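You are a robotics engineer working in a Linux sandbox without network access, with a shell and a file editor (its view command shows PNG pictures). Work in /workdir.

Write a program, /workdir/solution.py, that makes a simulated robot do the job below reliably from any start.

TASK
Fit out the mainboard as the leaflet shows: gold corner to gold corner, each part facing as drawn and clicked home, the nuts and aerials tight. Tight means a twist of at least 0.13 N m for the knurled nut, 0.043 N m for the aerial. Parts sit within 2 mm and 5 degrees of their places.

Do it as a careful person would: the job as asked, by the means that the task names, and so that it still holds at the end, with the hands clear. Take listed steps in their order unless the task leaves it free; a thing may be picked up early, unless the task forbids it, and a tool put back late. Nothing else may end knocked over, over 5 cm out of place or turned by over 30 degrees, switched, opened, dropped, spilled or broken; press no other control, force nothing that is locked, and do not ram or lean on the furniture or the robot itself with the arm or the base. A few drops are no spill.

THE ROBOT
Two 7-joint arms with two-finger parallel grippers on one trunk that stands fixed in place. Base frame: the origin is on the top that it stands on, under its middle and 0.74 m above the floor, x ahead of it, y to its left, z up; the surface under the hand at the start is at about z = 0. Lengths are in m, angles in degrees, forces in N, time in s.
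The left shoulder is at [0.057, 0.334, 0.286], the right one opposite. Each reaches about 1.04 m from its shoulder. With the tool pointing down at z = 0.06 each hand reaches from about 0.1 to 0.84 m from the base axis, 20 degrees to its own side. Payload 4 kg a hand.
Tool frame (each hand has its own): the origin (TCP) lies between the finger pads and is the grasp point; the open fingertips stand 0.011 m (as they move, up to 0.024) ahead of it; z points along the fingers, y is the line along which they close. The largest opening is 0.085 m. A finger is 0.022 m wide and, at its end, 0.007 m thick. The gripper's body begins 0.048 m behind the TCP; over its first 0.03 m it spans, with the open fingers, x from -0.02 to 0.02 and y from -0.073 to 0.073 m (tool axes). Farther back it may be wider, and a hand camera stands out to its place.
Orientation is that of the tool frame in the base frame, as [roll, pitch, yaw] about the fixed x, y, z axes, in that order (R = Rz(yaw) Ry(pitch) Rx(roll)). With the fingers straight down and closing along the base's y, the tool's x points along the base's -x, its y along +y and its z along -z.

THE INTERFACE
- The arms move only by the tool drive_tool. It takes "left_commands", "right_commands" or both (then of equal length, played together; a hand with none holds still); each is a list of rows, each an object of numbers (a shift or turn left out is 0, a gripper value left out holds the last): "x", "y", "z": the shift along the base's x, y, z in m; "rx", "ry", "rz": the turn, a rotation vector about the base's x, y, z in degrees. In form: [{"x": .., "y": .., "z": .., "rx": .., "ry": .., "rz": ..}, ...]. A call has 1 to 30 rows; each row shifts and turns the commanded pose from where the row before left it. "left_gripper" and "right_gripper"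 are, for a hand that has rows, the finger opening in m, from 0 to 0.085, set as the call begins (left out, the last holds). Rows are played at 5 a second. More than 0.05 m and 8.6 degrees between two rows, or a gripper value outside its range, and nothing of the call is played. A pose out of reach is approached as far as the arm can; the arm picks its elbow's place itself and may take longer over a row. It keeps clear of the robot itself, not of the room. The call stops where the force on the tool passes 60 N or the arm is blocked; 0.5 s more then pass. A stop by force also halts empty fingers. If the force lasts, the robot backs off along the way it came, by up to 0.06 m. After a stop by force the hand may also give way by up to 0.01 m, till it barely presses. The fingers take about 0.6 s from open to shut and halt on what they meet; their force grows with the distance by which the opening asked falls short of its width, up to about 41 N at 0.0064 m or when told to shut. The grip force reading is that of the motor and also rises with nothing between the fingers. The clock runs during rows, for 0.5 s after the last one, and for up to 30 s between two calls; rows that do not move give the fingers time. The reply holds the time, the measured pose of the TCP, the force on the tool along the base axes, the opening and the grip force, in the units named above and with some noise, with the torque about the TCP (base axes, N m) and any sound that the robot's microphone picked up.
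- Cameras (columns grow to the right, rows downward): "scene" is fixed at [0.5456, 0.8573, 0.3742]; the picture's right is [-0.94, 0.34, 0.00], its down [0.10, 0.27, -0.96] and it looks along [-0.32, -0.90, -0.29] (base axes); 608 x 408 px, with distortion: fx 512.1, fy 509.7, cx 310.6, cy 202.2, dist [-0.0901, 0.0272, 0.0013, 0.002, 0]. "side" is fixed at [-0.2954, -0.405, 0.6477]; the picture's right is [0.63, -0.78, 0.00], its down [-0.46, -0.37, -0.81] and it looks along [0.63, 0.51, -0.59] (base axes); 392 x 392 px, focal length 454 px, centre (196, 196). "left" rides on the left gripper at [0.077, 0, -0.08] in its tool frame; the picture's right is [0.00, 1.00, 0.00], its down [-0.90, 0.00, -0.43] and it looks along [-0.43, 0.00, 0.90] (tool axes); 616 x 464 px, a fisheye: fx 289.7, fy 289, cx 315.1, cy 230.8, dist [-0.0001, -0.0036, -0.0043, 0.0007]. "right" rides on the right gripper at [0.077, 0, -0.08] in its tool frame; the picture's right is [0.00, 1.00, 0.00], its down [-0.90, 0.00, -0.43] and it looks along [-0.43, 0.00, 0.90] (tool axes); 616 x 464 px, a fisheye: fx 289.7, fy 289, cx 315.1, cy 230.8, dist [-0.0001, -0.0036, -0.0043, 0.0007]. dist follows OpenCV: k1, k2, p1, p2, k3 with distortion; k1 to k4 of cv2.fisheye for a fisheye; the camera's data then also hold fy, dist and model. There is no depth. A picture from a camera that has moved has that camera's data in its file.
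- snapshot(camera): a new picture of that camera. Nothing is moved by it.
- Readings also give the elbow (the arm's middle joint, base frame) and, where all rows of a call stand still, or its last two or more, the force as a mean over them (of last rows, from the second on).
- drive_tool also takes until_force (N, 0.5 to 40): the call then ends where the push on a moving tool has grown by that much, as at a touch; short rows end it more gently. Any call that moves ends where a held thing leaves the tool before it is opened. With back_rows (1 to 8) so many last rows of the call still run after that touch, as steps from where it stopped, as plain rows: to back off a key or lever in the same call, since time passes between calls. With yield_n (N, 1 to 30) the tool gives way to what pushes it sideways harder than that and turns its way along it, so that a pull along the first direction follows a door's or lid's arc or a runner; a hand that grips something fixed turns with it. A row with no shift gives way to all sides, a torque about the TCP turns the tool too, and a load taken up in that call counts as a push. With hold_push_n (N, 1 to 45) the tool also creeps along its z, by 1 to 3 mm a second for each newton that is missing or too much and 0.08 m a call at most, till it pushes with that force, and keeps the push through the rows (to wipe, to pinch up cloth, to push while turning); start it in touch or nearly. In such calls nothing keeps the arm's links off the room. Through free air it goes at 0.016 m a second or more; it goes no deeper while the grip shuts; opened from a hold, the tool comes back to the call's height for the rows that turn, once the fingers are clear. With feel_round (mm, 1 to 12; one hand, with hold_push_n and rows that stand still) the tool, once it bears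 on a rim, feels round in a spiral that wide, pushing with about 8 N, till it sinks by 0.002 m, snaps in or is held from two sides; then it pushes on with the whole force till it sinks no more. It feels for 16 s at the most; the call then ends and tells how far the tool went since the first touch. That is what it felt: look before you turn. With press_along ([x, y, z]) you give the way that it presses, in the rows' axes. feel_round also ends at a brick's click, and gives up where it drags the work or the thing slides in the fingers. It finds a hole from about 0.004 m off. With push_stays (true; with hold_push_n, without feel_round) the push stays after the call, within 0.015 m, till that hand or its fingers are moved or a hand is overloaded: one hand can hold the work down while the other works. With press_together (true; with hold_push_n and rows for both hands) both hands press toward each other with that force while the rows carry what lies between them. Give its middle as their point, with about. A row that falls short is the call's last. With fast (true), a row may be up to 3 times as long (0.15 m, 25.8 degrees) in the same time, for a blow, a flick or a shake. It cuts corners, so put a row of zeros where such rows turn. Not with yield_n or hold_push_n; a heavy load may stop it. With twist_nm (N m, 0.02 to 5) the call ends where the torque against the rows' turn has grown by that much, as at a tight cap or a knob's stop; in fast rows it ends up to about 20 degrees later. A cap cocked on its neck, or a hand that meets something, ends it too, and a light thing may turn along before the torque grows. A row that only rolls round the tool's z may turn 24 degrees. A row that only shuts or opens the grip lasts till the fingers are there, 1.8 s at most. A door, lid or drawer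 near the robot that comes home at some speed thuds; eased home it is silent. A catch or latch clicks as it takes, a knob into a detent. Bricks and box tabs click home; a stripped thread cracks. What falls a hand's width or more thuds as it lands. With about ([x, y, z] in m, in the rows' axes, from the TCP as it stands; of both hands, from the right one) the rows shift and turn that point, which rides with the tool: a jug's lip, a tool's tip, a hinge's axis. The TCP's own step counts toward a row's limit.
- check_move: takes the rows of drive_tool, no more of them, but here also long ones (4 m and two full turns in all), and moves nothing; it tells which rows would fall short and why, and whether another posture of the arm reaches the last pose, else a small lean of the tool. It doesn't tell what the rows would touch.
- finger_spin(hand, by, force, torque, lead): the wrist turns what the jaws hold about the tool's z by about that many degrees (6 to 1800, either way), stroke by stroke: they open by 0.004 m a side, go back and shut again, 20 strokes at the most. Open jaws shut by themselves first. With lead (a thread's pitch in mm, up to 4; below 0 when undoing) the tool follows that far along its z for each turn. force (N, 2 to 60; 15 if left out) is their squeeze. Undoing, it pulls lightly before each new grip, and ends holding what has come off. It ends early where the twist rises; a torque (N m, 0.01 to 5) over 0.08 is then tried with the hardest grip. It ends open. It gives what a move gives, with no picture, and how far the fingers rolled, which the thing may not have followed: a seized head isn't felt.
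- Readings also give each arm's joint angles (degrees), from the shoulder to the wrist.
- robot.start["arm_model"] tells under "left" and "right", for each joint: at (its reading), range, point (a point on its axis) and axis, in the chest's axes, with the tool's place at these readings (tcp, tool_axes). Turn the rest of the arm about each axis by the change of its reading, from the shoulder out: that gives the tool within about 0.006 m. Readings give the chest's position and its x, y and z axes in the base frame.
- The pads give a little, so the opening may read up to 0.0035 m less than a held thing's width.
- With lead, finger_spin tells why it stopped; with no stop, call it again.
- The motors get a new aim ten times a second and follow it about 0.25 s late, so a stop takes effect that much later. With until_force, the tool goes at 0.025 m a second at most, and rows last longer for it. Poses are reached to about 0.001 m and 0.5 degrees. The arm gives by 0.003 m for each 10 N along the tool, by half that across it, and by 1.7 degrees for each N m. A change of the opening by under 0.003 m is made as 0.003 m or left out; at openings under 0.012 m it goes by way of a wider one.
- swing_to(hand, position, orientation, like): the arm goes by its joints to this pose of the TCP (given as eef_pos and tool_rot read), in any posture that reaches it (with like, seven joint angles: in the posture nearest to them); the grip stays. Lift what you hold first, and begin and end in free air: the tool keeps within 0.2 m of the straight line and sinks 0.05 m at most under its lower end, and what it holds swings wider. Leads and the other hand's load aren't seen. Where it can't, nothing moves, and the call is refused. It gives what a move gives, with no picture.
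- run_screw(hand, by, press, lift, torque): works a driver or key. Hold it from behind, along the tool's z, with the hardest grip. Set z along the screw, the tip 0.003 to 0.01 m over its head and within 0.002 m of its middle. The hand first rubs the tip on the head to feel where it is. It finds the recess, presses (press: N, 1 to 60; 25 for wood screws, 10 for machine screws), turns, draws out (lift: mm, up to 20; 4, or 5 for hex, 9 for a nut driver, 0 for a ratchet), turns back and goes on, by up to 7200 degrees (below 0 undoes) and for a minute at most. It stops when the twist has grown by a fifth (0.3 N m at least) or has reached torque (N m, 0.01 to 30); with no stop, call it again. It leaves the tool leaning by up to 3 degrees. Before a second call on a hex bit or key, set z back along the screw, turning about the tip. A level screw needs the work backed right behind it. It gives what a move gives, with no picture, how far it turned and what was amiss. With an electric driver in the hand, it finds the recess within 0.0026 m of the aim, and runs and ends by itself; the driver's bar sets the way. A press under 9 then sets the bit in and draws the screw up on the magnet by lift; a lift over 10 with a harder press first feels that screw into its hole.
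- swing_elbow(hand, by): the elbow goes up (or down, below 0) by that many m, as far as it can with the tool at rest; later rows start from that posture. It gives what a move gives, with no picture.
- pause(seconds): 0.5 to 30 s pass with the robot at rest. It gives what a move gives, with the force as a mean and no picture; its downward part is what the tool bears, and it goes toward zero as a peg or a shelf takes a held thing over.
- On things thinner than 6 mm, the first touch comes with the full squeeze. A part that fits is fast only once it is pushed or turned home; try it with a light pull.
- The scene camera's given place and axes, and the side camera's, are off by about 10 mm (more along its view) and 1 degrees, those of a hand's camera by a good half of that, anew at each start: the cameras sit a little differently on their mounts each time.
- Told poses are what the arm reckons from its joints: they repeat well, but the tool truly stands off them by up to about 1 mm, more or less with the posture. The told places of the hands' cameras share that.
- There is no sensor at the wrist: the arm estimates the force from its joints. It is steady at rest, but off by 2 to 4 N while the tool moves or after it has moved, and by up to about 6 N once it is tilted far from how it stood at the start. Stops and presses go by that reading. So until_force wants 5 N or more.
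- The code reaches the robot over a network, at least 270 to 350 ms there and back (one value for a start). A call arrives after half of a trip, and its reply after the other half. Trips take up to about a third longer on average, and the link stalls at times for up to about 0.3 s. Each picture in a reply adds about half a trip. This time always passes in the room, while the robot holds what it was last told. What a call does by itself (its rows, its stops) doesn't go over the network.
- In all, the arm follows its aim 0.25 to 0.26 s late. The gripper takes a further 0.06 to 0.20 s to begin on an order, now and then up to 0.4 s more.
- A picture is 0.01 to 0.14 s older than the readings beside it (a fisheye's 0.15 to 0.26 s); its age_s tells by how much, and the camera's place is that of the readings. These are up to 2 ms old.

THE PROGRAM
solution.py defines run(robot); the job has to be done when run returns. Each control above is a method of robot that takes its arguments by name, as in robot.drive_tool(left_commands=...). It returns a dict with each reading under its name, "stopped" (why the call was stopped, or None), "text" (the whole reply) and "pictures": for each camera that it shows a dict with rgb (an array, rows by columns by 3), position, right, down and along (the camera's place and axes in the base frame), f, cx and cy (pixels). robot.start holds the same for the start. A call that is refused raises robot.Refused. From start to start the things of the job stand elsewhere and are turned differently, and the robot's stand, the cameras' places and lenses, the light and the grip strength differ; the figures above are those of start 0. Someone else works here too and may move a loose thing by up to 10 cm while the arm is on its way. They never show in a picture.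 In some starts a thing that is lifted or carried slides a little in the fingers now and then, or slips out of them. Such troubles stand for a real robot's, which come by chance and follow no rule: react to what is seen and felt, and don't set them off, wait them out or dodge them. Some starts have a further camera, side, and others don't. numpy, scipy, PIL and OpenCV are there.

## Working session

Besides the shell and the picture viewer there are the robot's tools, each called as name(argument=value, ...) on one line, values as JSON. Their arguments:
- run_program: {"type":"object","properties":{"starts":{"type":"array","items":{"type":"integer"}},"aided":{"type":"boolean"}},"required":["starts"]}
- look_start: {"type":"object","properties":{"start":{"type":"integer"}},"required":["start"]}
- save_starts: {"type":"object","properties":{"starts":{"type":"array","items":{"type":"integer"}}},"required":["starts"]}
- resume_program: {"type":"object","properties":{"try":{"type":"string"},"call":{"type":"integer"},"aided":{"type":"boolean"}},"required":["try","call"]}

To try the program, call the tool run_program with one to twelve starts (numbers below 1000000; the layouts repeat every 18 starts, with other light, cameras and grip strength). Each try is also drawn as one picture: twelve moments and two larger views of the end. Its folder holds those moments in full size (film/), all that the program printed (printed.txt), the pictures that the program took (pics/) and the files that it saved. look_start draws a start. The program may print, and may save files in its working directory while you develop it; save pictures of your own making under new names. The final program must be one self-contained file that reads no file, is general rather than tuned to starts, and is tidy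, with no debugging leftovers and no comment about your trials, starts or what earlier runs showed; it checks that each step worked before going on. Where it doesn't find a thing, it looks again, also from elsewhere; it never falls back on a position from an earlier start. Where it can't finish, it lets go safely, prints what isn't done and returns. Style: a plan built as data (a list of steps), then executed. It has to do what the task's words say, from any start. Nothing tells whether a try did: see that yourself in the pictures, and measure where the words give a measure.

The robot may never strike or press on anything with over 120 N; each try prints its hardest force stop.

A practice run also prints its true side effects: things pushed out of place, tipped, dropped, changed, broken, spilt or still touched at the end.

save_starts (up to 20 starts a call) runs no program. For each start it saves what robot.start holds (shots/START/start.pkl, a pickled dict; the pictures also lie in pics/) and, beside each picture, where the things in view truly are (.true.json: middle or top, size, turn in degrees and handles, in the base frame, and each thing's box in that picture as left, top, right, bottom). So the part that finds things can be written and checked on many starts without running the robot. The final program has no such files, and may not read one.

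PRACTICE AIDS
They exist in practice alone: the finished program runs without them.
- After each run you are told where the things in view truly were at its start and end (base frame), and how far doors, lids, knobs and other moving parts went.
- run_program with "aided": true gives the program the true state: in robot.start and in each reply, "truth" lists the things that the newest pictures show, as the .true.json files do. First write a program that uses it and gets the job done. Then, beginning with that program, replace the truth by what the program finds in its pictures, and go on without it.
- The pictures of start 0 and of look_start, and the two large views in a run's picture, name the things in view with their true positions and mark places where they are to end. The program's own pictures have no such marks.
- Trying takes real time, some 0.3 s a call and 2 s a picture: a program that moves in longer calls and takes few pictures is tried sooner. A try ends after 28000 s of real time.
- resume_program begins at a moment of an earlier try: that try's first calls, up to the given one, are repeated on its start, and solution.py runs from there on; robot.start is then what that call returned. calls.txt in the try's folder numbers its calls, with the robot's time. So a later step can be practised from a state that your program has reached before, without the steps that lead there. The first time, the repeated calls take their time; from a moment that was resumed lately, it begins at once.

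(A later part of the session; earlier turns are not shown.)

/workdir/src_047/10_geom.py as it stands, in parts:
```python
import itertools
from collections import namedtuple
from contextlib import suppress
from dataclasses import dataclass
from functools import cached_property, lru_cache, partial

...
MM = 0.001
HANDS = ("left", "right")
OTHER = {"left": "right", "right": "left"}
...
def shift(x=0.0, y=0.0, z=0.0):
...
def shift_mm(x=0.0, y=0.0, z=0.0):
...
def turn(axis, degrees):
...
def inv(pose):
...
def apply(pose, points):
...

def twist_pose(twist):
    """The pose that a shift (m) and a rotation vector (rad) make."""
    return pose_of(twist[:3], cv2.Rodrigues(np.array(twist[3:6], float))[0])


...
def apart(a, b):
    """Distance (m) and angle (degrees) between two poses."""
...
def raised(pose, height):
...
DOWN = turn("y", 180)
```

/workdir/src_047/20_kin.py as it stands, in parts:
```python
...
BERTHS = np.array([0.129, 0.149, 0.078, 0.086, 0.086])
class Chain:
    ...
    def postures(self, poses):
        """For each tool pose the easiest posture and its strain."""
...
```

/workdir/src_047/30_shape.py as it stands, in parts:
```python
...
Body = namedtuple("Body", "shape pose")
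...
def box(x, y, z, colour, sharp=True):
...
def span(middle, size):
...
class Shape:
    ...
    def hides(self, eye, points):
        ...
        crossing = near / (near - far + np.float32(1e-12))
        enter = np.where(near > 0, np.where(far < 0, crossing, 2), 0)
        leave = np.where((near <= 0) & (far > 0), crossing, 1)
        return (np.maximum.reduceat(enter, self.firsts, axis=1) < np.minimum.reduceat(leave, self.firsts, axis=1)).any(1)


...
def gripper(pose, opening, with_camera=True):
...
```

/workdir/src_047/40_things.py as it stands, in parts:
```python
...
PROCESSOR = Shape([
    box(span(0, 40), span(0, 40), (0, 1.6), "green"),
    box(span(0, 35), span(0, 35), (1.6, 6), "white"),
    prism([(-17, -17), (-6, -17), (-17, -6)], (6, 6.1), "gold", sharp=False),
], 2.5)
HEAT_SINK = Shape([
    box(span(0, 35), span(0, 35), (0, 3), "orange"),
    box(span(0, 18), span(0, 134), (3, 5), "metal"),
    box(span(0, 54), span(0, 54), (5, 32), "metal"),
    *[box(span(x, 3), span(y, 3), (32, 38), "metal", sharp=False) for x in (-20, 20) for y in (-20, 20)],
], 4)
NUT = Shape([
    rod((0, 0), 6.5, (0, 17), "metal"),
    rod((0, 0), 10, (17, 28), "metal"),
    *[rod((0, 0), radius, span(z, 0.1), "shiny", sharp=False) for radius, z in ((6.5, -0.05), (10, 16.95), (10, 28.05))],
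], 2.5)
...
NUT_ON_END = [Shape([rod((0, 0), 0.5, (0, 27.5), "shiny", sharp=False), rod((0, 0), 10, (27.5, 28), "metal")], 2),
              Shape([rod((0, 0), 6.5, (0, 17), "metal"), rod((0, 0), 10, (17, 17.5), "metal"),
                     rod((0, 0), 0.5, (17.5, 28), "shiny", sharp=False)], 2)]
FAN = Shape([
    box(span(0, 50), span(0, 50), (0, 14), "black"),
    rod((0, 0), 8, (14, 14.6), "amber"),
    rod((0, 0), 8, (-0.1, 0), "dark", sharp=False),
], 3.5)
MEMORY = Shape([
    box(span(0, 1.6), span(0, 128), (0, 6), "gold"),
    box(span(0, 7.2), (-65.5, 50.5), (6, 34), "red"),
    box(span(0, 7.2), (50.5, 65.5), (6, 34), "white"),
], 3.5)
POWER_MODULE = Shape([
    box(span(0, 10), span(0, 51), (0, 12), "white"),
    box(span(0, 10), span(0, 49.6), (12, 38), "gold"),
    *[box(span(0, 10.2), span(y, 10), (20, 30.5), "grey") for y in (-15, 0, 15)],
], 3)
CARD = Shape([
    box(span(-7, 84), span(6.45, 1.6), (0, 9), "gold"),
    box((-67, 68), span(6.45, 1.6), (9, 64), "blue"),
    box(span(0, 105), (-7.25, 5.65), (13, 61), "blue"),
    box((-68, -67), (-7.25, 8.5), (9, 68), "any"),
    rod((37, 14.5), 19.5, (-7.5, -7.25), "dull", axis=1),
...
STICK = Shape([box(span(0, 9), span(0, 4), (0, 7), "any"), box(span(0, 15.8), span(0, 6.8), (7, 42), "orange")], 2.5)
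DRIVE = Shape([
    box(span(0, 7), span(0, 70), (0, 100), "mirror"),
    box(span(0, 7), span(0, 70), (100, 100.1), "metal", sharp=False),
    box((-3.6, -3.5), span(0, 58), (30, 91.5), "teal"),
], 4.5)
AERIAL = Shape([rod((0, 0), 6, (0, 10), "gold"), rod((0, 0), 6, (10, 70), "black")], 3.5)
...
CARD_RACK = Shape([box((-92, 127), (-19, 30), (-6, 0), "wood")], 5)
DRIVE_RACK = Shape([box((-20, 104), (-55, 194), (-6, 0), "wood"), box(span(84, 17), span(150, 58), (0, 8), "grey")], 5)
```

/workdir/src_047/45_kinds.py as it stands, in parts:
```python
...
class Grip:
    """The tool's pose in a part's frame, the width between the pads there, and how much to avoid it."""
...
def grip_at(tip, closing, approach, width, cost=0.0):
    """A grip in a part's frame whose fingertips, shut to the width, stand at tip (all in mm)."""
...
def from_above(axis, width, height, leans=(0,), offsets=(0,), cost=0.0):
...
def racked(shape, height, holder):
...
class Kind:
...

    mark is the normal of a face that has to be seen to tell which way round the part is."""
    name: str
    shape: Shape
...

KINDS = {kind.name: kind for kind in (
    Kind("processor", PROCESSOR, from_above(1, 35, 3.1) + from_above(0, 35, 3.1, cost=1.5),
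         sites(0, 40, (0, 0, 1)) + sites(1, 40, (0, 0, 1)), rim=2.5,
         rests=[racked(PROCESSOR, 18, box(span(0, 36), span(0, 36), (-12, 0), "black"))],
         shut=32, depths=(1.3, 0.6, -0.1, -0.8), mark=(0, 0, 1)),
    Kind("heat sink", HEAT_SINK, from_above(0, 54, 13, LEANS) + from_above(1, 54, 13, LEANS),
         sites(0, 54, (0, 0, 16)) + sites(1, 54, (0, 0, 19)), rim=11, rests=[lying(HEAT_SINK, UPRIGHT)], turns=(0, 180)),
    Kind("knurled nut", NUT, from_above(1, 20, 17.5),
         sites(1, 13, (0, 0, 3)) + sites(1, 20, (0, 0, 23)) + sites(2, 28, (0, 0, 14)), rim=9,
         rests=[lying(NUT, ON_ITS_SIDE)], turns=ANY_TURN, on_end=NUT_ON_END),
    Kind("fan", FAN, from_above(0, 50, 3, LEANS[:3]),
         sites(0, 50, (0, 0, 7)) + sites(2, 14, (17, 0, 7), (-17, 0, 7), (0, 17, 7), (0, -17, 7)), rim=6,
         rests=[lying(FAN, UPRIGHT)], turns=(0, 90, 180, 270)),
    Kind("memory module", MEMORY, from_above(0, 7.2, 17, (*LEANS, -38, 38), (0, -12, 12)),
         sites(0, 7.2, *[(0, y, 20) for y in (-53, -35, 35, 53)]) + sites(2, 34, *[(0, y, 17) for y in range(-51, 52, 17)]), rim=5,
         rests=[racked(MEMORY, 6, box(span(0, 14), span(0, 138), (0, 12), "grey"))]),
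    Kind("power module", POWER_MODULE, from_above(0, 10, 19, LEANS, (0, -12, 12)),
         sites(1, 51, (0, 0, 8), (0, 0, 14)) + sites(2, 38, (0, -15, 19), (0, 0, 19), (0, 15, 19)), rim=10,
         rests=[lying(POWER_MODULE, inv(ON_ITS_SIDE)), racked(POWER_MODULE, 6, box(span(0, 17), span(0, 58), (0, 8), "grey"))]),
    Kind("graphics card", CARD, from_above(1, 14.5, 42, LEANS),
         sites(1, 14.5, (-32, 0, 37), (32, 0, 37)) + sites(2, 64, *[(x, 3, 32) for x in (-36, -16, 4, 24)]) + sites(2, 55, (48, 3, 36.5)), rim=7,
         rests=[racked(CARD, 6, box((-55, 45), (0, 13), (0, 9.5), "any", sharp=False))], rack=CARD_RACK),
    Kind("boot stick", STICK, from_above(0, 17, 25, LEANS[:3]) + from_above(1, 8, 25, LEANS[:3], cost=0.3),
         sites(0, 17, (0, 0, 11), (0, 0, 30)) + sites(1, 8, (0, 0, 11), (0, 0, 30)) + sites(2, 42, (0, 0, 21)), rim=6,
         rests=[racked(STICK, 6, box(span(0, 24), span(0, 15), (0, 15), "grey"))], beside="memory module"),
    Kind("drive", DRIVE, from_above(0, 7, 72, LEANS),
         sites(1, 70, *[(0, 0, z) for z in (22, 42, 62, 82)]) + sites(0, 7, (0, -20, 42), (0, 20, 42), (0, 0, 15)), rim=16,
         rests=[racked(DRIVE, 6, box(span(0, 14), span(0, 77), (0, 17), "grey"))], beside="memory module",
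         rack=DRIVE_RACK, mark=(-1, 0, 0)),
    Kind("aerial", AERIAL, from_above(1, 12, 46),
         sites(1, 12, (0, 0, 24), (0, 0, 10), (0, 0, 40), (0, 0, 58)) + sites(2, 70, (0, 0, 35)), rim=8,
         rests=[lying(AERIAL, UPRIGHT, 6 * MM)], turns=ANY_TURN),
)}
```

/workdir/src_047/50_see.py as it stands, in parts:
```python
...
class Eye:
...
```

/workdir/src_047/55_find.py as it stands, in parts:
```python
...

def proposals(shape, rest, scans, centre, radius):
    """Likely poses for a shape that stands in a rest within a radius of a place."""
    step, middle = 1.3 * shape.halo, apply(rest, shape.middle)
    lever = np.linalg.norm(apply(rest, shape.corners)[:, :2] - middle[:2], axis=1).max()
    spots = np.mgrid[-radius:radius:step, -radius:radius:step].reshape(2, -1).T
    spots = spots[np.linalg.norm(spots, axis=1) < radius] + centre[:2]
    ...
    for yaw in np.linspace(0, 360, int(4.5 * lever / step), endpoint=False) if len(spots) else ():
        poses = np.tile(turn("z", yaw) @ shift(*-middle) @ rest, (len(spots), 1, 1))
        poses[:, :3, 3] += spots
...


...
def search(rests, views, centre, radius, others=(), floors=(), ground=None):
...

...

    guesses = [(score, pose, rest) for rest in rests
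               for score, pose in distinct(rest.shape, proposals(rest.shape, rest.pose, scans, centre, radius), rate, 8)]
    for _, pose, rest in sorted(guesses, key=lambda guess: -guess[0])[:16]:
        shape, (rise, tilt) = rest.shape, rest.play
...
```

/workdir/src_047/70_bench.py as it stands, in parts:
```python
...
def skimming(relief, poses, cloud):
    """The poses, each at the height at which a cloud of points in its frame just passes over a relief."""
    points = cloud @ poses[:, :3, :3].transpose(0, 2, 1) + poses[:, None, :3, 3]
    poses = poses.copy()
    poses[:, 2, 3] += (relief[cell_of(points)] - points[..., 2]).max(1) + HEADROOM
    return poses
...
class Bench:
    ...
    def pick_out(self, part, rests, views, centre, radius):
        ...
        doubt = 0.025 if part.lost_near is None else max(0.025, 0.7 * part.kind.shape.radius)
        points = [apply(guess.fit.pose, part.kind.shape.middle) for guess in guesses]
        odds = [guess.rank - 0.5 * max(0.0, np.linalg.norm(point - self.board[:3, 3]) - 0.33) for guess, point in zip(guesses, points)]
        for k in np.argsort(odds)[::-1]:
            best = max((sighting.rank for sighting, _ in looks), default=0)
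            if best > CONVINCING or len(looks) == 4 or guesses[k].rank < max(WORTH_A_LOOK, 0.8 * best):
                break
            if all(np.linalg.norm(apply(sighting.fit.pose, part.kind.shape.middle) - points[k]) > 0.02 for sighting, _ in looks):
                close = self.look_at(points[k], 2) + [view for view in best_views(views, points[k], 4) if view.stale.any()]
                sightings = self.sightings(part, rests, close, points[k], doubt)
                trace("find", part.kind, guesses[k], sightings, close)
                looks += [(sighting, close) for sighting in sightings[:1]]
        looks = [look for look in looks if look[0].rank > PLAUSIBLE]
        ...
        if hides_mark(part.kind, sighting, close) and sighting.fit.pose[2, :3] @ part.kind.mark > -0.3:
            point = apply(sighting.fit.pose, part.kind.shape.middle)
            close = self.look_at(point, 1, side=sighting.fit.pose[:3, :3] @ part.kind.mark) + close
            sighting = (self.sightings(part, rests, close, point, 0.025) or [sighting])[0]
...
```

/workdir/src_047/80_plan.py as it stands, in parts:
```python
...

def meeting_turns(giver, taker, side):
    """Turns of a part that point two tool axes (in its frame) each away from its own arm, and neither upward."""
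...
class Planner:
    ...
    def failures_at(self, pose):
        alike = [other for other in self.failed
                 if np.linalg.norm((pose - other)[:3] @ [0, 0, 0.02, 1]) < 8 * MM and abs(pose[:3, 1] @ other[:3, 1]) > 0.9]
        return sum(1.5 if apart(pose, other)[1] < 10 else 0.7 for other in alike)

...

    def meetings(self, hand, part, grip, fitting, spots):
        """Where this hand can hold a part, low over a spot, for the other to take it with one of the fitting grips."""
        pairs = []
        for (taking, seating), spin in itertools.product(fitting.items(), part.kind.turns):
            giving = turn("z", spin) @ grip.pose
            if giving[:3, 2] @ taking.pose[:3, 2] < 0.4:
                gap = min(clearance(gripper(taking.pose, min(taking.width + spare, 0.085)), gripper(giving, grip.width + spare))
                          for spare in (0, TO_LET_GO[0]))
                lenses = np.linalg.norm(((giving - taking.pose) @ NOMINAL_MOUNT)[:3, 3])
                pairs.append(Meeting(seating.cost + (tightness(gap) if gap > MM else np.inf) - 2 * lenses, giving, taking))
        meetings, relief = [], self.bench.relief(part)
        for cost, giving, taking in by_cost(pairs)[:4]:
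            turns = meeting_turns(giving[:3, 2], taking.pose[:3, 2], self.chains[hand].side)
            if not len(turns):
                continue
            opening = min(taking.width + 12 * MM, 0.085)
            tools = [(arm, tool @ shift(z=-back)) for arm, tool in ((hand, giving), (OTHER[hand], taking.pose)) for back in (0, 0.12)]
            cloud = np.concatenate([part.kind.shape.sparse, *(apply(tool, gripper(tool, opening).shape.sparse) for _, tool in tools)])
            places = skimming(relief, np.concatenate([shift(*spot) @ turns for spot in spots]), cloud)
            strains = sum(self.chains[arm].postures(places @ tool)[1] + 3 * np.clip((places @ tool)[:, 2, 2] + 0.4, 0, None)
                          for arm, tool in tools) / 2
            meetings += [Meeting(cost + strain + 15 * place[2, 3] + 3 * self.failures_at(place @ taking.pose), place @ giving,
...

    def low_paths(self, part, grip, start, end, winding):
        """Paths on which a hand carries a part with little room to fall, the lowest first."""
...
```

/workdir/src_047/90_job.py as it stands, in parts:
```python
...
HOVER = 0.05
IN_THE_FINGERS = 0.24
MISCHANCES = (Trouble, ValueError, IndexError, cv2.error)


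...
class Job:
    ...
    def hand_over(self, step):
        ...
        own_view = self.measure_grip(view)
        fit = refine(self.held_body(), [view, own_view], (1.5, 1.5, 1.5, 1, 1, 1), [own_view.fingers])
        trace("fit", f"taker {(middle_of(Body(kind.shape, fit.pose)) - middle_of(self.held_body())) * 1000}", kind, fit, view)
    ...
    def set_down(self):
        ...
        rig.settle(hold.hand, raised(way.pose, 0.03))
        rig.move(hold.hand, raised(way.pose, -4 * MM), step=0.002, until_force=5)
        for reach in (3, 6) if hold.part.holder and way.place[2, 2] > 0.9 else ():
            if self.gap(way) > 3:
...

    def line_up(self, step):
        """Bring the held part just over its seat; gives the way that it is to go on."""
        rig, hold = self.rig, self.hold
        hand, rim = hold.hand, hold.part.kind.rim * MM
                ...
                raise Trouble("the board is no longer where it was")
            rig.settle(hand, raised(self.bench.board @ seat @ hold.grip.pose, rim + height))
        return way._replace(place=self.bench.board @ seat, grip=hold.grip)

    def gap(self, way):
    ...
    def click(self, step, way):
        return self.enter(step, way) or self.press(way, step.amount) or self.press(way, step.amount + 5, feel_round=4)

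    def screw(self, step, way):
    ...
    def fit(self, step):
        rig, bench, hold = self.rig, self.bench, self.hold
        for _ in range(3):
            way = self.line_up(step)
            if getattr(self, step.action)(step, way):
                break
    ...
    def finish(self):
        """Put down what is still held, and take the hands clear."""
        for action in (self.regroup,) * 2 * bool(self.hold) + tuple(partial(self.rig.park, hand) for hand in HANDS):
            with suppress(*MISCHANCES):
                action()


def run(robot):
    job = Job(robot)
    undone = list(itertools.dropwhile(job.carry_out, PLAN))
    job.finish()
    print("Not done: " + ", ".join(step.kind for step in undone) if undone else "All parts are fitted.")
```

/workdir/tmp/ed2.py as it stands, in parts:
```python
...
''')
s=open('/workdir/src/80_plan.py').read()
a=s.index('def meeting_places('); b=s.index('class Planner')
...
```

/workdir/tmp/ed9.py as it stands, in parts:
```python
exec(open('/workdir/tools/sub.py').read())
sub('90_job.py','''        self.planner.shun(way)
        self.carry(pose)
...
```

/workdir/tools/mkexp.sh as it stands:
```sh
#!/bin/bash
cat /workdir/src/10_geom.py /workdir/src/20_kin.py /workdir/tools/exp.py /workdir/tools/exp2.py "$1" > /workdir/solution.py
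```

```bash
cd /workdir; cat > tmp/e1.py <<'E'
exec(open('/workdir/tools/sub.py').read())
sub('90_job.py', '''        rig.move(hold.hand, raised(way.pose, -4 * MM), step=0.002, until_force=5)
''', '''        for force in 5, 8:
            if self.gap(way) > 3:
                rig.move(hold.hand, raised(way.pose, -4 * MM), step=0.002, until_force=force)
''')
sub('90_job.py', '''        return self.enter(step, way) or self.press(way, step.amount) or self.press(way, step.amount + 5, feel_round=4)
''', '''        if self.enter(step, way):
            return True
        return self.stray(way) < 3.5 and (self.press(way, step.amount) or self.press(way, step.amount + 5, feel_round=4))
''')
sub('90_job.py', '''    def line_up(self, step):
        """Bring the held part just over its seat; gives the way that it is to go on."""
''', '''    def line_up(self, step, aside):
        """Bring the held part just over its seat, or aside of it (mm) along the pads; gives the way to go on."""
''')
sub('90_job.py', '''            rig.settle(hand, raised(self.bench.board @ seat @ hold.grip.pose, rim + height))
        return way._replace(place=self.bench.board @ seat, grip=hold.grip)
''', '''            grip = Grip(hold.grip.pose @ shift_mm(x=aside), hold.grip.width)
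            way = way._replace(place=self.bench.board @ seat, grip=grip)
            rig.settle(hand, raised(way.pose, rim + height))
        return way
''')
sub('90_job.py', '''        for _ in range(3):
            way = self.line_up(step)
''', '''        for aside in 0, 1.2, -1.2:
            way = self.line_up(step, aside)
''')
E
python3 tmp/e1.py; for d in runs/04[567]_*; do grep -c '^CARRY [4-9] \[0\]' $d/log.txt; done | tr '\n' ' '; echo; grep -h -B3 -A1 '^CARRY [3-9] ' runs/04[567]_*/log.txt | grep -E '^GAP|^CARRY' | tr '\n' ';' | cut -c1-1500; echo; awk 'length>120 && !/^ *trace\(/ {print FILENAME": "FNR": "length}' src/*.py | wc -l
```

```text
0 1 0 0 0 0 0 0 0 0 0 0 0 1 0 2 0 0 
GAP -5.2;CARRY 7 [0] [13.4 14.3];CARRY 8 [0] [9.04 8.28];GAP -7.9;CARRY 6 [0] [ 9.68 10.69];GAP -2.2;CARRY 6 [0] [ 9.6 10.6];

53
```

```bash
cd /workdir; cp -r src src_048; awk 'length>120 && !/^ *trace\(/ {print FILENAME":"FNR":"length": "$0}' src/*.py | sed 's/^src\///'
```

```text
20_kin.py:58:134:         room = np.min([np.linalg.norm(bulges[..., :2] - self.points[1, :2] * [1, side], axis=2) - BERTHS for side in (1, -1)], (0, 2))
30_shape.py:161:121:         return (np.maximum.reduceat(enter, self.firsts, axis=1) < np.minimum.reduceat(leave, self.firsts, axis=1)).any(1)
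30_shape.py:180:123:         link = [(gap + 1, tip - 36), (gap + 16, tip - 35), (gap + 33, tip - 47), (gap + 33, tip - 58), (gap + 1, tip - 50)]
40_things.py:43:121:     *[rod((0, 0), radius, span(z, 0.1), "shiny", sharp=False) for radius, z in ((6.5, -0.05), (10, 16.95), (10, 28.05))],
45_kinds.py:97:121:          sites(0, 54, (0, 0, 16)) + sites(1, 54, (0, 0, 19)), rim=11, rests=[lying(HEAT_SINK, UPRIGHT)], turns=(0, 180)),
45_kinds.py:105:131:          sites(0, 7.2, *[(0, y, 20) for y in (-53, -35, 35, 53)]) + sites(2, 34, *[(0, y, 17) for y in range(-51, 52, 17)]), rim=5,
45_kinds.py:109:128:          rests=[lying(POWER_MODULE, inv(ON_ITS_SIDE)), racked(POWER_MODULE, 6, box(span(0, 17), span(0, 58), (0, 8), "grey"))]),
45_kinds.py:111:145:          sites(1, 14.5, (-32, 0, 37), (32, 0, 37)) + sites(2, 64, *[(x, 3, 32) for x in (-36, -16, 4, 24)]) + sites(2, 55, (48, 3, 36.5)), rim=7,
45_kinds.py:117:123:          sites(1, 70, *[(0, 0, z) for z in (22, 42, 62, 82)]) + sites(0, 7, (0, -20, 42), (0, 20, 42), (0, 0, 15)), rim=16,
50_see.py:17:123:         matches.append(weight * np.exp(-0.5 * (((a - along * da) ** 2 + (b - along * db) ** 2) / width ** 2 + shade ** 2)))
50_see.py:155:126:             odd[covered] = likeness(np.float32(self.tints[covered])[:, None], np.unique(body.shape.skin.colours)).max(1) < 0.1
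55_find.py:32:123:         self.lowest, self.highest = cv2.erode(self.tops(bodies), window), cv2.dilate(self.tops([*bodies, *mounts]), window)
55_find.py:35:123:         return np.int32(np.clip(np.rint((points[..., :2] - self.CORNER) / self.CELL), 0, np.subtract(self.CELLS[::-1], 1)))
55_find.py:39:139:         for block in sorted((apply(pose, block) for shape, pose in bodies for block in shape.blocks), key=lambda block: block[:, 2].max()):
55_find.py:54:123:         points = shape.sparse[::1 + len(shape.sparse) // 200] @ poses[:, :3, :3].transpose(0, 2, 1) + poses[:, None, :3, 3]
55_find.py:100:124:     matches = (weight * scan.match(colours, *scan.index(scan.pixels(spots))).max(0) for scan, weight in zip(scans, weights))
55_find.py:151:121:                for score, pose in distinct(rest.shape, proposals(rest.shape, rest.pose, scans, centre, radius), rate, 8)]
60_rig.py:8:125: PARKED = {"left": shift(0.30, 0.56, 0.36) @ turn("z", 220) @ DOWN, "right": shift(0.30, -0.56, 0.36) @ turn("z", 140) @ DOWN}
60_rig.py:127:121:         """Swing over the first of the poses, set the fingers, and tell whether the arm can visit them all from there."""
70_bench.py:124:123:         """How high all but a part reaches over each cell: small loose things may lie anywhere, tall ones not at a hand."""
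70_bench.py:152:122:         return self.look_from(hand, [shift(x, side * y, height) @ turn("z", side * yaw) @ DOWN for x, y, yaw in OUTLOOKS])
70_bench.py:175:131:         """Views of a point from different sides, that side first, with the hand that high over it or, where it must be, higher."""
70_bench.py:240:126:         return search(rests, views, centre, radius, others + holders, [board], Ground([board, *others, *self.racks], holders))
70_bench.py:247:135:         odds = [guess.rank - 0.5 * max(0.0, np.linalg.norm(point - self.board[:3, 3]) - 0.33) for guess, point in zip(guesses, points)]
70_bench.py:252:129:             if all(np.linalg.norm(apply(sighting.fit.pose, part.kind.shape.middle) - points[k]) > 0.02 for sighting, _ in looks):
70_bench.py:253:123:                 close = self.look_at(points[k], 2) + [view for view in best_views(views, points[k], 4) if view.stale.any()]
70_bench.py:290:127:         """Find a lost part, however it lies now: by what has changed where it was lost, then anywhere, then from new sides."""
70_bench.py:292:131:         anyhow = kind.tumbled(0, (2, 3)) + [rest for floor in (0.008, 0.019, 0.032, 0.06) for rest in kind.tumbled(floor, (6, 14))]
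70_bench.py:321:122:         return fit.score > score and distance < np.clip(part.kind.rim / 2, 2.5, 3.5) and apart(body.pose, fit.pose)[1] < 5
80_plan.py:37:127:             depths = [deepest] * bool(deepest > -3.5) + [1.5] * bool(deepest > 4) + [3.0] * bool(deepest < 1 and floor > 0.012)
80_plan.py:112:124:                  if np.linalg.norm((pose - other)[:3] @ [0, 0, 0.02, 1]) < 8 * MM and abs(pose[:3, 1] @ other[:3, 1]) > 0.9]
80_plan.py:125:133:                 ways.append(Way(grip.cost + strain + crowding + 50 * (spares[0] + grip.width - opening), hand, place, grip, opening))
80_plan.py:164:139:         places = [shift(*spot) @ turn("z", yaw) @ rest for spot in self.open_spots(shape.radius + 0.02, near) for yaw in range(0, 360, 45)]
80_plan.py:173:128:                 gap = min(clearance(gripper(taking.pose, min(taking.width + spare, 0.085)), gripper(giving, grip.width + spare))
80_plan.py:176:123:                 pairs.append(Meeting(seating.cost + (tightness(gap) if gap > MM else np.inf) - 2 * lenses, giving, taking))
80_plan.py:183:134:             tools = [(arm, tool @ shift(z=-back)) for arm, tool in ((hand, giving), (OTHER[hand], taking.pose)) for back in (0, 0.12)]
80_plan.py:184:134:             cloud = np.concatenate([part.kind.shape.sparse, *(apply(tool, gripper(tool, opening).shape.sparse) for _, tool in tools)])
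80_plan.py:186:124:             strains = sum(self.chains[arm].postures(places @ tool)[1] + 3 * np.clip((places @ tool)[:, 2, 2] + 0.4, 0, None)
80_plan.py:188:126:             meetings += [Meeting(cost + strain + 15 * place[2, 3] + 3 * self.failures_at(place @ taking.pose), place @ giving,
80_plan.py:189:142:                                  Way(cost, OTHER[hand], place, taking, opening)) for place, strain in zip(places, strains) if strain < np.inf]
80_plan.py:202:125:         """The steps by which a part can be slid along a heading past the things around it, and the room it gains by each."""
80_plan.py:205:123:         depth = (np.maximum(ground.under(swept, ground.lowest), self.bench.heights[cell_of(swept)]) - swept[..., 2]).max(1)
80_plan.py:235:133:         freer = sorted(((gains.max(), *steps[gains.argmax()]) for steps, gains in sweeps if gains.max(initial=0) > MM), reverse=True)
80_plan.py:236:130:         steps = [option[1:] for option in freer[:8]] + [0.03 * turn("z", heading)[:3, 0] for heading in CHANCE.uniform(0, 360, 6)]
80_plan.py:262:121:         """The ways to pick a part up: to fit it with that grip, to pass it on, or first to move it to a better place."""
80_plan.py:265:134:         takes = by_cost(way for hand in HANDS for way in self.ways(hand, itertools.product(places, part.kind.grips), bodies, TO_TAKE))
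90_job.py:68:122:         """Find the board and the parts. The stick looks alike from both sides; it is stored facing as the memory does."""
90_job.py:98:126:         path = next((path for path in paths if rig.can_follow(hold.hand, path)), over_the_top(start, target, winding, **PACE))
90_job.py:112:134:             scores = [refine(Body(shape, fit.pose), [other], (1.5, 1.5, 1.5, 1, 1, 1), [view.fingers]).score for other in other_views]
90_job.py:154:125:         """The best pick that the arm can carry out, of a part gone astray if there is one, with the hand brought over it."""
90_job.py:225:130:         way = self.first_reachable(hold.hand, self.planner.set_downs(hold.hand, hold.part, hold.grip, rig.pose(hold.hand)[:3, 3]))
90_job.py:249:127:         return any(np.linalg.norm(offset[:2]) < 2 * MM and offset[2] < (kind.rim - 1) * MM and np.linalg.norm(offset[3:]) < 0.3
90_job.py:315:121:         return self.stray(way) < 3.5 and (self.press(way, step.amount) or self.press(way, step.amount + 5, feel_round=4))
```

```bash
cd /workdir; cat tools/sub.py; cat > tmp/e2.py <<'E'
exec(open('/workdir/tools/sub.py').read())
sub('10_geom.py', 'import itertools\n', '''"""Fits out a mainboard with two arms.

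The hands' cameras are calibrated on the board, and shapes of the board and the parts are fitted to their
pictures. PLAN, near the end, lists the steps. For each one a hand and a grip are chosen, the part is brought over
its seat, laid, clicked or screwed home, and checked; what slips, drops or has been moved is looked for again.
"""
import itertools
''')
sub('10_geom.py', 'from functools import cached_property, lru_cache, partial', 'from functools import cached_property, lru_cache, partial')
sub('20_kin.py', '''        room = np.min([np.linalg.norm(bulges[..., :2] - self.points[1, :2] * [1, side], axis=2) - BERTHS for side in (1, -1)], (0, 2))
''', '''        columns = [self.points[1, :2] * [1, side] for side in (1, -1)]
        room = np.min([np.linalg.norm(bulges[..., :2] - column, axis=2) - BERTHS for column in columns], (0, 2))
''')
sub('30_shape.py', '''        enter = np.where(near > 0, np.where(far < 0, crossing, 2), 0)
        leave = np.where((near <= 0) & (far > 0), crossing, 1)
        return (np.maximum.reduceat(enter, self.firsts, axis=1) < np.minimum.reduceat(leave, self.firsts, axis=1)).any(1)
''', '''        enter = np.maximum.reduceat(np.where(near > 0, np.where(far < 0, crossing, 2), 0), self.firsts, axis=1)
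        leave = np.minimum.reduceat(np.where((near <= 0) & (far > 0), crossing, 1), self.firsts, axis=1)
        return (enter < leave).any(1)
''')
sub('30_shape.py', '''        link = [(gap + 1, tip - 36), (gap + 16, tip - 35), (gap + 33, tip - 47), (gap + 33, tip - 58), (gap + 1, tip - 50)]
''', '''        link = [(gap + out, tip - behind) for out, behind in ((1, 36), (16, 35), (33, 47), (33, 58), (1, 50))]
''')
sub('40_things.py', '''"shiny", sharp=False) for radius, z in ((6.5''', '''"shiny", sharp=False)
      for radius, z in ((6.5''')
s = open('/workdir/src/45_kinds.py').read()
a, b = s.index('KINDS = {'), len(s)
s = s[:a] + '''KINDS = {kind.name: kind for kind in (
    Kind("processor", PROCESSOR, rim=2.5, shut=32, depths=(1.3, 0.6, -0.1, -0.8), mark=(0, 0, 1),
         grips=from_above(1, 35, 3.1) + from_above(0, 35, 3.1, cost=1.5),
         sites=sites(0, 40, (0, 0, 1)) + sites(1, 40, (0, 0, 1)),
         rests=[racked(PROCESSOR, 18, box(span(0, 36), span(0, 36), (-12, 0), "black"))]),
    Kind("heat sink", HEAT_SINK, rim=11, turns=(0, 180),
         grips=from_above(0, 54, 13, LEANS) + from_above(1, 54, 13, LEANS),
         sites=sites(0, 54, (0, 0, 16)) + sites(1, 54, (0, 0, 19)),
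         rests=[lying(HEAT_SINK, UPRIGHT)]),
    Kind("knurled nut", NUT, rim=9, turns=ANY_TURN, on_end=NUT_ON_END,
         grips=from_above(1, 20, 17.5),
         sites=sites(1, 13, (0, 0, 3)) + sites(1, 20, (0, 0, 23)) + sites(2, 28, (0, 0, 14)),
         rests=[lying(NUT, ON_ITS_SIDE)]),
    Kind("fan", FAN, rim=6, turns=(0, 90, 180, 270),
         grips=from_above(0, 50, 3, LEANS[:3]),
         sites=sites(0, 50, (0, 0, 7)) + sites(2, 14, (17, 0, 7), (-17, 0, 7), (0, 17, 7), (0, -17, 7)),
         rests=[lying(FAN, UPRIGHT)]),
    Kind("memory module", MEMORY, rim=5,
         grips=from_above(0, 7.2, 17, (*LEANS, -38, 38), (0, -12, 12)),
         sites=(sites(0, 7.2, *[(0, y, 20) for y in (-53, -35, 35, 53)])
                + sites(2, 34, *[(0, y, 17) for y in range(-51, 52, 17)])),
         rests=[racked(MEMORY, 6, box(span(0, 14), span(0, 138), (0, 12), "grey"))]),
    Kind("power module", POWER_MODULE, rim=10,
         grips=from_above(0, 10, 19, LEANS, (0, -12, 12)),
         sites=sites(1, 51, (0, 0, 8), (0, 0, 14)) + sites(2, 38, (0, -15, 19), (0, 0, 19), (0, 15, 19)),
         rests=[lying(POWER_MODULE, inv(ON_ITS_SIDE)),
                racked(POWER_MODULE, 6, box(span(0, 17), span(0, 58), (0, 8), "grey"))]),
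    Kind("graphics card", CARD, rim=7, rack=CARD_RACK,
         grips=from_above(1, 14.5, 42, LEANS),
         sites=(sites(1, 14.5, (-32, 0, 37), (32, 0, 37)) + sites(2, 64, *[(x, 3, 32) for x in (-36, -16, 4, 24)])
                + sites(2, 55, (48, 3, 36.5))),
         rests=[racked(CARD, 6, box((-55, 45), (0, 13), (0, 9.5), "any", sharp=False))]),
    Kind("boot stick", STICK, rim=6, beside="memory module",
         grips=from_above(0, 17, 25, LEANS[:3]) + from_above(1, 8, 25, LEANS[:3], cost=0.3),
         sites=sites(0, 17, (0, 0, 11), (0, 0, 30)) + sites(1, 8, (0, 0, 11), (0, 0, 30)) + sites(2, 42, (0, 0, 21)),
         rests=[racked(STICK, 6, box(span(0, 24), span(0, 15), (0, 15), "grey"))]),
    Kind("drive", DRIVE, rim=16, beside="memory module", rack=DRIVE_RACK, mark=(-1, 0, 0),
         grips=from_above(0, 7, 72, LEANS),
         sites=(sites(1, 70, *[(0, 0, z) for z in (22, 42, 62, 82)])
                + sites(0, 7, (0, -20, 42), (0, 20, 42), (0, 0, 15))),
         rests=[racked(DRIVE, 6, box(span(0, 14), span(0, 77), (0, 17), "grey"))]),
    Kind("aerial", AERIAL, rim=8, turns=ANY_TURN,
         grips=from_above(1, 12, 46),
         sites=sites(1, 12, (0, 0, 24), (0, 0, 10), (0, 0, 40), (0, 0, 58)) + sites(2, 70, (0, 0, 35)),
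         rests=[lying(AERIAL, UPRIGHT, 6 * MM)]),
)}
'''
open('/workdir/src/45_kinds.py','w').write(s)
sub('45_kinds.py', '''    mark is the normal of a face that has to be seen to tell which way round the part is."""
''', '''    It is fitted with one of its grips, and stored in one of its rests, in a rack or beside another kind. It looks the
    same after each of its turns; mark is the normal of a face that has to be seen to tell which way round it is."""
''')
sub('50_see.py', '''        matches.append(weight * np.exp(-0.5 * (((a - along * da) ** 2 + (b - along * db) ** 2) / width ** 2 + shade ** 2)))
''', '''        off_band = ((a - along * da) ** 2 + (b - along * db) ** 2) / width ** 2
        matches.append(weight * np.exp(-0.5 * (off_band + shade ** 2)))
''')
sub('50_see.py', '''            odd[covered] = likeness(np.float32(self.tints[covered])[:, None], np.unique(body.shape.skin.colours)).max(1) < 0.1
''', '''            colours = np.unique(body.shape.skin.colours)
            odd[covered] = likeness(np.float32(self.tints[covered])[:, None], colours).max(1) < 0.1
''')
sub('55_find.py', '''        self.lowest, self.highest = cv2.erode(self.tops(bodies), window), cv2.dilate(self.tops([*bodies, *mounts]), window)
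''', '''        self.lowest = cv2.erode(self.tops(bodies), window)
        self.highest = cv2.dilate(self.tops([*bodies, *mounts]), window)
''')
sub('55_find.py', '''        return np.int32(np.clip(np.rint((points[..., :2] - self.CORNER) / self.CELL), 0, np.subtract(self.CELLS[::-1], 1)))
''', '''        cells = np.rint((points[..., :2] - self.CORNER) / self.CELL)
        return np.int32(np.clip(cells, 0, np.subtract(self.CELLS[::-1], 1)))
''')
sub('55_find.py', '''        for block in sorted((apply(pose, block) for shape, pose in bodies for block in shape.blocks), key=lambda block: block[:, 2].max()):
''', '''        blocks = [apply(pose, block) for shape, pose in bodies for block in shape.blocks]
        for block in sorted(blocks, key=lambda block: block[:, 2].max()):
''')
sub('10_geom.py', '''def twist_pose(twist):
''', '''def apply_each(poses, points):
    return points @ poses[:, :3, :3].transpose(0, 2, 1) + poses[:, None, :3, 3]


def twist_pose(twist):
''')
sub('55_find.py', '''        points = shape.sparse[::1 + len(shape.sparse) // 200] @ poses[:, :3, :3].transpose(0, 2, 1) + poses[:, None, :3, 3]
''', '''        points = apply_each(poses, shape.sparse[::1 + len(shape.sparse) // 200])
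''')
sub('70_bench.py', '''    points = cloud @ poses[:, :3, :3].transpose(0, 2, 1) + poses[:, None, :3, 3]
    poses = poses.copy()
''', '''    points, poses = apply_each(poses, cloud), poses.copy()
''')
sub('55_find.py', '''    matches = (weight * scan.match(colours, *scan.index(scan.pixels(spots))).max(0) for scan, weight in zip(scans, weights))
''', '''    matches = (weight * scan.match(colours, *scan.index(scan.pixels(spots))).max(0)
               for scan, weight in zip(scans, weights))
''')
sub('55_find.py', '''    guesses = [(score, pose, rest) for rest in rests
               for score, pose in distinct(rest.shape, proposals(rest.shape, rest.pose, scans, centre, radius), rate, 8)]
''', '''    guesses = [(score, pose, rest) for rest in rests
               for score, pose in distinct(rest.shape, proposals(rest, scans, centre, radius), rate, 8)]
''')
sub('55_find.py', '''def proposals(shape, rest, scans, centre, radius):
    """Likely poses for a shape that stands in a rest within a radius of a place."""
    step, middle = 1.3 * shape.halo, apply(rest, shape.middle)
    lever = np.linalg.norm(apply(rest, shape.corners)[:, :2] - middle[:2], axis=1).max()
''', '''def proposals(rest, scans, centre, radius):
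    """Likely poses for a thing that stands in a rest within a radius of a place."""
    shape = rest.shape
    step, middle = 1.3 * shape.halo, apply(rest.pose, shape.middle)
    lever = np.linalg.norm(apply(rest.pose, shape.corners)[:, :2] - middle[:2], axis=1).max()
''')
sub('55_find.py', 'shift(*-middle) @ rest, (len', 'shift(*-middle) @ rest.pose, (len')
sub('60_rig.py', '''turn("z", 220) @ DOWN, "right"''', '''turn("z", 220) @ DOWN,
          "right"''')
sub('60_rig.py', 'Swing over the first of the poses, set the fingers, and tell whether the arm can visit them all from there.', 'Swing over the first of the poses, set the fingers, and tell whether the arm can then visit them all.')
sub('70_bench.py', 'How high all but a part reaches over each cell: small loose things may lie anywhere, tall ones not at a hand.', 'How high all but a part reaches in each cell: low things may lie anywhere, tall ones not at a hand.')
sub('70_bench.py', '''        return self.look_from(hand, [shift(x, side * y, height) @ turn("z", side * yaw) @ DOWN for x, y, yaw in OUTLOOKS])
''', '''        poses = [shift(x, side * y, height) @ turn("z", side * yaw) @ DOWN for x, y, yaw in OUTLOOKS]
        return self.look_from(hand, poses)
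''')
sub('70_bench.py', 'Views of a point from different sides, that side first, with the hand that high over it or, where it must be, higher.', 'Views of a point from different sides, the given one first, with the hand at least rise over it.')
sub('70_bench.py', '''        return search(rests, views, centre, radius, others + holders, [board], Ground([board, *others, *self.racks], holders))
''', '''        ground = Ground([board, *others, *self.racks], holders)
        return search(rests, views, centre, radius, others + holders, [board], ground)
''')
sub('70_bench.py', '''        points = [apply(guess.fit.pose, part.kind.shape.middle) for guess in guesses]
        odds = [guess.rank - 0.5 * max(0.0, np.linalg.norm(point - self.board[:3, 3]) - 0.33) for guess, point in zip(guesses, points)]
        for k in np.argsort(odds)[::-1]:
            best = max((sighting.rank for sighting, _ in looks), default=0)
            if best > CONVINCING or len(looks) == 4 or guesses[k].rank < max(WORTH_A_LOOK, 0.8 * best):
                break
            if all(np.linalg.norm(apply(sighting.fit.pose, part.kind.shape.middle) - points[k]) > 0.02 for sighting, _ in looks):
                close = self.look_at(points[k], 2) + [view for view in best_views(views, points[k], 4) if view.stale.any()]
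                sightings = self.sightings(part, rests, close, points[k], doubt)
                trace("find", part.kind, guesses[k], sightings, close)
''', '''
        def where(sighting):
            return apply(sighting.fit.pose, part.kind.shape.middle)

        def odds(guess):
            return guess.rank - 0.5 * max(0.0, np.linalg.norm(where(guess) - self.board[:3, 3]) - 0.33)

        for guess in sorted(guesses, key=odds, reverse=True):
            point, best = where(guess), max((sighting.rank for sighting, _ in looks), default=0)
            if best > CONVINCING or len(looks) == 4 or guess.rank < max(WORTH_A_LOOK, 0.8 * best):
                break
            if all(np.linalg.norm(where(sighting) - point) > 0.02 for sighting, _ in looks):
                close = self.look_at(point, 2) + [view for view in best_views(views, point, 4) if view.stale.any()]
                sightings = self.sightings(part, rests, close, point, doubt)
                trace("find", part.kind, guess, sightings, close)
''')
sub('70_bench.py', '''            point = apply(sighting.fit.pose, part.kind.shape.middle)
            close = self.look_at(point, 1''', '''            point = where(sighting)
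            close = self.look_at(point, 1''')
sub('70_bench.py', 'Find a lost part, however it lies now: by what has changed where it was lost, then anywhere, then from new sides.', 'Find a lost part however it lies: by changes near where it was lost, then anywhere, then from new sides.')
sub('70_bench.py', '''        anyhow = kind.tumbled(0, (2, 3)) + [rest for floor in (0.008, 0.019, 0.032, 0.06) for rest in kind.tumbled(floor, (6, 14))]
''', '''        on_things = [rest for floor in (0.008, 0.019, 0.032, 0.06) for rest in kind.tumbled(floor, (6, 14))]
        anyhow = kind.tumbled(0, (2, 3)) + on_things
''')
sub('70_bench.py', '''        return fit.score > score and distance < np.clip(part.kind.rim / 2, 2.5, 3.5) and apart(body.pose, fit.pose)[1] < 5
''', '''        in_place = distance < np.clip(part.kind.rim / 2, 2.5, 3.5) and apart(body.pose, fit.pose)[1] < 5
        return in_place and fit.score > score
''')
sub('80_plan.py', '''            depths = [deepest] * bool(deepest > -3.5) + [1.5] * bool(deepest > 4) + [3.0] * bool(deepest < 1 and floor > 0.012)
            for depth in depths if approach[2] >= -0.6 else ():
                cost = 3 * abs(lean) + 2 * slant + min(0.0, depth) ** 2 / 2 + float(depth != deepest)
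                yield place, grip_at(site.point + depth * approach, sign * closing, approach, site.width, cost)
''', '''            depths = (deepest, deepest > -3.5), (1.5, deepest > 4), (3.0, deepest < 1 and floor > 0.012)
            for depth, possible in depths:
                if possible and approach[2] >= -0.6:
                    cost = 3 * abs(lean) + 2 * slant + min(0.0, depth) ** 2 / 2 + float(depth != deepest)
                    yield place, grip_at(site.point + depth * approach, sign * closing, approach, site.width, cost)
''')
sub('80_plan.py', '''        alike = [other for other in self.failed
                 if np.linalg.norm((pose - other)[:3] @ [0, 0, 0.02, 1]) < 8 * MM and abs(pose[:3, 1] @ other[:3, 1]) > 0.9]
''', '''        near = [other for other in self.failed if np.linalg.norm((pose - other)[:3] @ [0, 0, 0.02, 1]) < 8 * MM]
        alike = [other for other in near if abs(pose[:3, 1] @ other[:3, 1]) > 0.9]
''')
sub('80_plan.py', '''                ways.append(Way(grip.cost + strain + crowding + 50 * (spares[0] + grip.width - opening), hand, place, grip, opening))
''', '''                cost = grip.cost + strain + crowding + 50 * (spares[0] + grip.width - opening)
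                ways.append(Way(cost, hand, place, grip, opening))
''')
sub('80_plan.py', '''        places = [shift(*spot) @ turn("z", yaw) @ rest for spot in self.open_spots(shape.radius + 0.02, near) for yaw in range(0, 360, 45)]
''', '''        spots = self.open_spots(shape.radius + 0.02, near)
        places = [shift(*spot) @ turn("z", yaw) @ rest for spot in spots for yaw in range(0, 360, 45)]
''')
s = open('/workdir/src/80_plan.py').read()
a, b = s.index('    def meetings(self'), s.index('    def low_paths(self')
s = s[:a] + '''    def meetings(self, hand, part, grip, fitting, spots):
        """Where this hand can hold a part, low over a spot, for the other to take it with a fitting grip."""
        meetings, relief = [], self.bench.relief(part)
        for cost, giving, taking in shared_holds(part.kind, grip, fitting)[:4]:
            turns = meeting_turns(giving[:3, 2], taking.pose[:3, 2], self.chains[hand].side)
            if not len(turns):
                continue
            opening = min(taking.width + 12 * MM, 0.085)
            tools = [(arm, tool @ shift(z=-back))
                     for arm, tool in ((hand, giving), (OTHER[hand], taking.pose)) for back in (0, 0.12)]
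            hands = [apply(tool, gripper(tool, opening).shape.sparse) for _, tool in tools]
            places = np.concatenate([shift(*spot) @ turns for spot in spots])
            places = skimming(relief, places, np.concatenate([part.kind.shape.sparse, *hands]))
            strains = sum(self.chains[arm].postures(places @ tool)[1] + 3 * np.maximum((places @ tool)[:, 2, 2] + 0.4, 0)
                          for arm, tool in tools) / 2
            for place, strain in zip(places[strains < np.inf], strains[strains < np.inf]):
                total = cost + strain + 15 * place[2, 3] + 3 * self.failures_at(place @ taking.pose)
                meetings.append(Meeting(total, place @ giving, Way(cost, OTHER[hand], place, taking, opening)))
        return by_cost(meetings)

''' + s[b:]
open('/workdir/src/80_plan.py','w').write(s)
sub('80_plan.py', '''def meeting_turns(giver''', '''def shared_holds(kind, grip, fitting):
    """The ways in which one hand's grip and a fitting grip of the other go on a part at once, best first."""
    holds = []
    for (taking, seating), spin in itertools.product(fitting.items(), kind.turns):
        giving = turn("z", spin) @ grip.pose
        if giving[:3, 2] @ taking.pose[:3, 2] < 0.4:
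            gap = min(clearance(gripper(taking.pose, min(taking.width + spare, 0.085)),
                                gripper(giving, grip.width + spare)) for spare in (0, TO_LET_GO[0]))
            lenses = np.linalg.norm(((giving - taking.pose) @ NOMINAL_MOUNT)[:3, 3])
            if gap > MM:
                holds.append(Meeting(seating.cost + tightness(gap) - 2 * lenses, giving, taking))
    return by_cost(holds)


def meeting_turns(giver''')
sub('80_plan.py', '''            strains = sum(self.chains[arm].postures(places @ tool)[1] + 3 * np.maximum((places @ tool)[:, 2, 2] + 0.4, 0)
                          for arm, tool in tools) / 2
''', '''            strains = sum(self.chains[arm].postures(places @ tool)[1]
                          + 3 * np.clip((places @ tool)[:, 2, 2] + 0.4, 0, None) for arm, tool in tools) / 2
''')
sub('80_plan.py', 'The steps by which a part can be slid along a heading past the things around it, and the room it gains by each.', 'The steps by which a part can be slid along a heading past the things around it, and the room gained.')
sub('80_plan.py', '''        depth = (np.maximum(ground.under(swept, ground.lowest), self.bench.heights[cell_of(swept)]) - swept[..., 2]).max(1)
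''', '''        tops = np.maximum(ground.under(swept, ground.lowest), self.bench.heights[cell_of(swept)])
        depth = (tops - swept[..., 2]).max(1)
''')
sub('80_plan.py', '''        freer = sorted(((gains.max(), *steps[gains.argmax()]) for steps, gains in sweeps if gains.max(initial=0) > MM), reverse=True)
        steps = [option[1:] for option in freer[:8]] + [0.03 * turn("z", heading)[:3, 0] for heading in CHANCE.uniform(0, 360, 6)]
''', '''        freer = [(gains.max(), *steps[gains.argmax()]) for steps, gains in sweeps if gains.max(initial=0) > MM]
        steps = [option[1:] for option in sorted(freer, reverse=True)[:8]]
        steps += [0.03 * turn("z", heading)[:3, 0] for heading in CHANCE.uniform(0, 360, 6)]
''')
sub('80_plan.py', 'The ways to pick a part up: to fit it with that grip, to pass it on, or first to move it to a better place.', 'The ways to pick a part up: to fit it with that grip, to pass it on, or to move it to a better place.')
sub('80_plan.py', '''        takes = by_cost(way for hand in HANDS for way in self.ways(hand, itertools.product(places, part.kind.grips), bodies, TO_TAKE))
''', '''        options = list(itertools.product(places, part.kind.grips))
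        takes = by_cost(way for hand in HANDS for way in self.ways(hand, options, bodies, TO_TAKE))
''')
sub('90_job.py', 'Find the board and the parts. The stick looks alike from both sides; it is stored facing as the memory does.', 'Find the board and the parts. The stick looks alike from both sides; it is stored facing like the memory.')
sub('90_job.py', '''        path = next((path for path in paths if rig.can_follow(hold.hand, path)), over_the_top(start, target, winding, **PACE))
''', '''        high_path = over_the_top(start, target, winding, **PACE)
        path = next((path for path in paths if rig.can_follow(hold.hand, path)), high_path)
''')
sub('90_job.py', '''            scores = [refine(Body(shape, fit.pose), [other], (1.5, 1.5, 1.5, 1, 1, 1), [view.fingers]).score for other in other_views]
''', '''            scores = [refine(Body(shape, fit.pose), [other], BETWEEN_ARMS, [view.fingers]).score
                      for other in other_views]
''')
sub('90_job.py', '[view, own_view], (1.5, 1.5, 1.5, 1, 1, 1), [own', '[view, own_view], BETWEEN_ARMS, [own')
sub('90_job.py', 'IN_THE_FINGERS = 0.24\n', 'IN_THE_FINGERS = 0.24\nBETWEEN_ARMS = (1.5, 1.5, 1.5, 1, 1, 1)\n')
sub('90_job.py', 'The best pick that the arm can carry out, of a part gone astray if there is one, with the hand brought over it.', 'The best pick that the arm can carry out, of a part gone astray if any; the hand is brought over it.')
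sub('90_job.py', '''        way = self.first_reachable(hold.hand, self.planner.set_downs(hold.hand, hold.part, hold.grip, rig.pose(hold.hand)[:3, 3]))
''', '''        ways = self.planner.set_downs(hold.hand, hold.part, hold.grip, rig.pose(hold.hand)[:3, 3])
        way = self.first_reachable(hold.hand, ways)
''')
sub('90_job.py', '''        return any(np.linalg.norm(offset[:2]) < 2 * MM and offset[2] < (kind.rim - 1) * MM and np.linalg.norm(offset[3:]) < 0.3
                   for offset in offsets)
''', '''        return any(np.linalg.norm(offset[:2]) < 2 * MM and offset[2] < (kind.rim - 1) * MM
                   and np.linalg.norm(offset[3:]) < 0.3 for offset in offsets)
''')
sub('90_job.py', '''        return self.stray(way) < 3.5 and (self.press(way, step.amount) or self.press(way, step.amount + 5, feel_round=4))
''', '''        if self.stray(way) > 3.5:
            return False
        return self.press(way, step.amount) or self.press(way, step.amount + 5, feel_round=4)
''')
sub('90_job.py', '''        for action in (self.regroup,) * 2 * bool(self.hold) + tuple(partial(self.rig.park, hand) for hand in HANDS):
            with suppress(*MISCHANCES):
                action()


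def run(robot):
    job = Job(robot)
    undone = list(itertools.dropwhile(job.carry_out, PLAN))
    job.finish()
''', '''        for _ in range(2):
            if self.hold:
                with suppress(*MISCHANCES):
                    self.regroup()
        for hand in HANDS:
            with suppress(*MISCHANCES):
                self.rig.park(hand)


def run(robot):
    job, undone = Job(robot), list(PLAN)
    while undone and job.carry_out(undone[0]):
        undone.pop(0)
    job.finish()
''')
E
python3 tmp/e2.py; awk 'length>120 && !/^ *trace\(/ {print FILENAME":"FNR":"length": "$0}' src/*.py | sed 's/^src\///'; bash tools/final.sh
```

```text
def sub(f,a,b):
    f='/workdir/src/'+f if '/' not in f else f
    s=open(f).read(); assert s.count(a)==1,(f,s.count(a),a); open(f,'w').write(s.replace(a,b))
2232 solution.py
python3.13: No module named pyflakes
```

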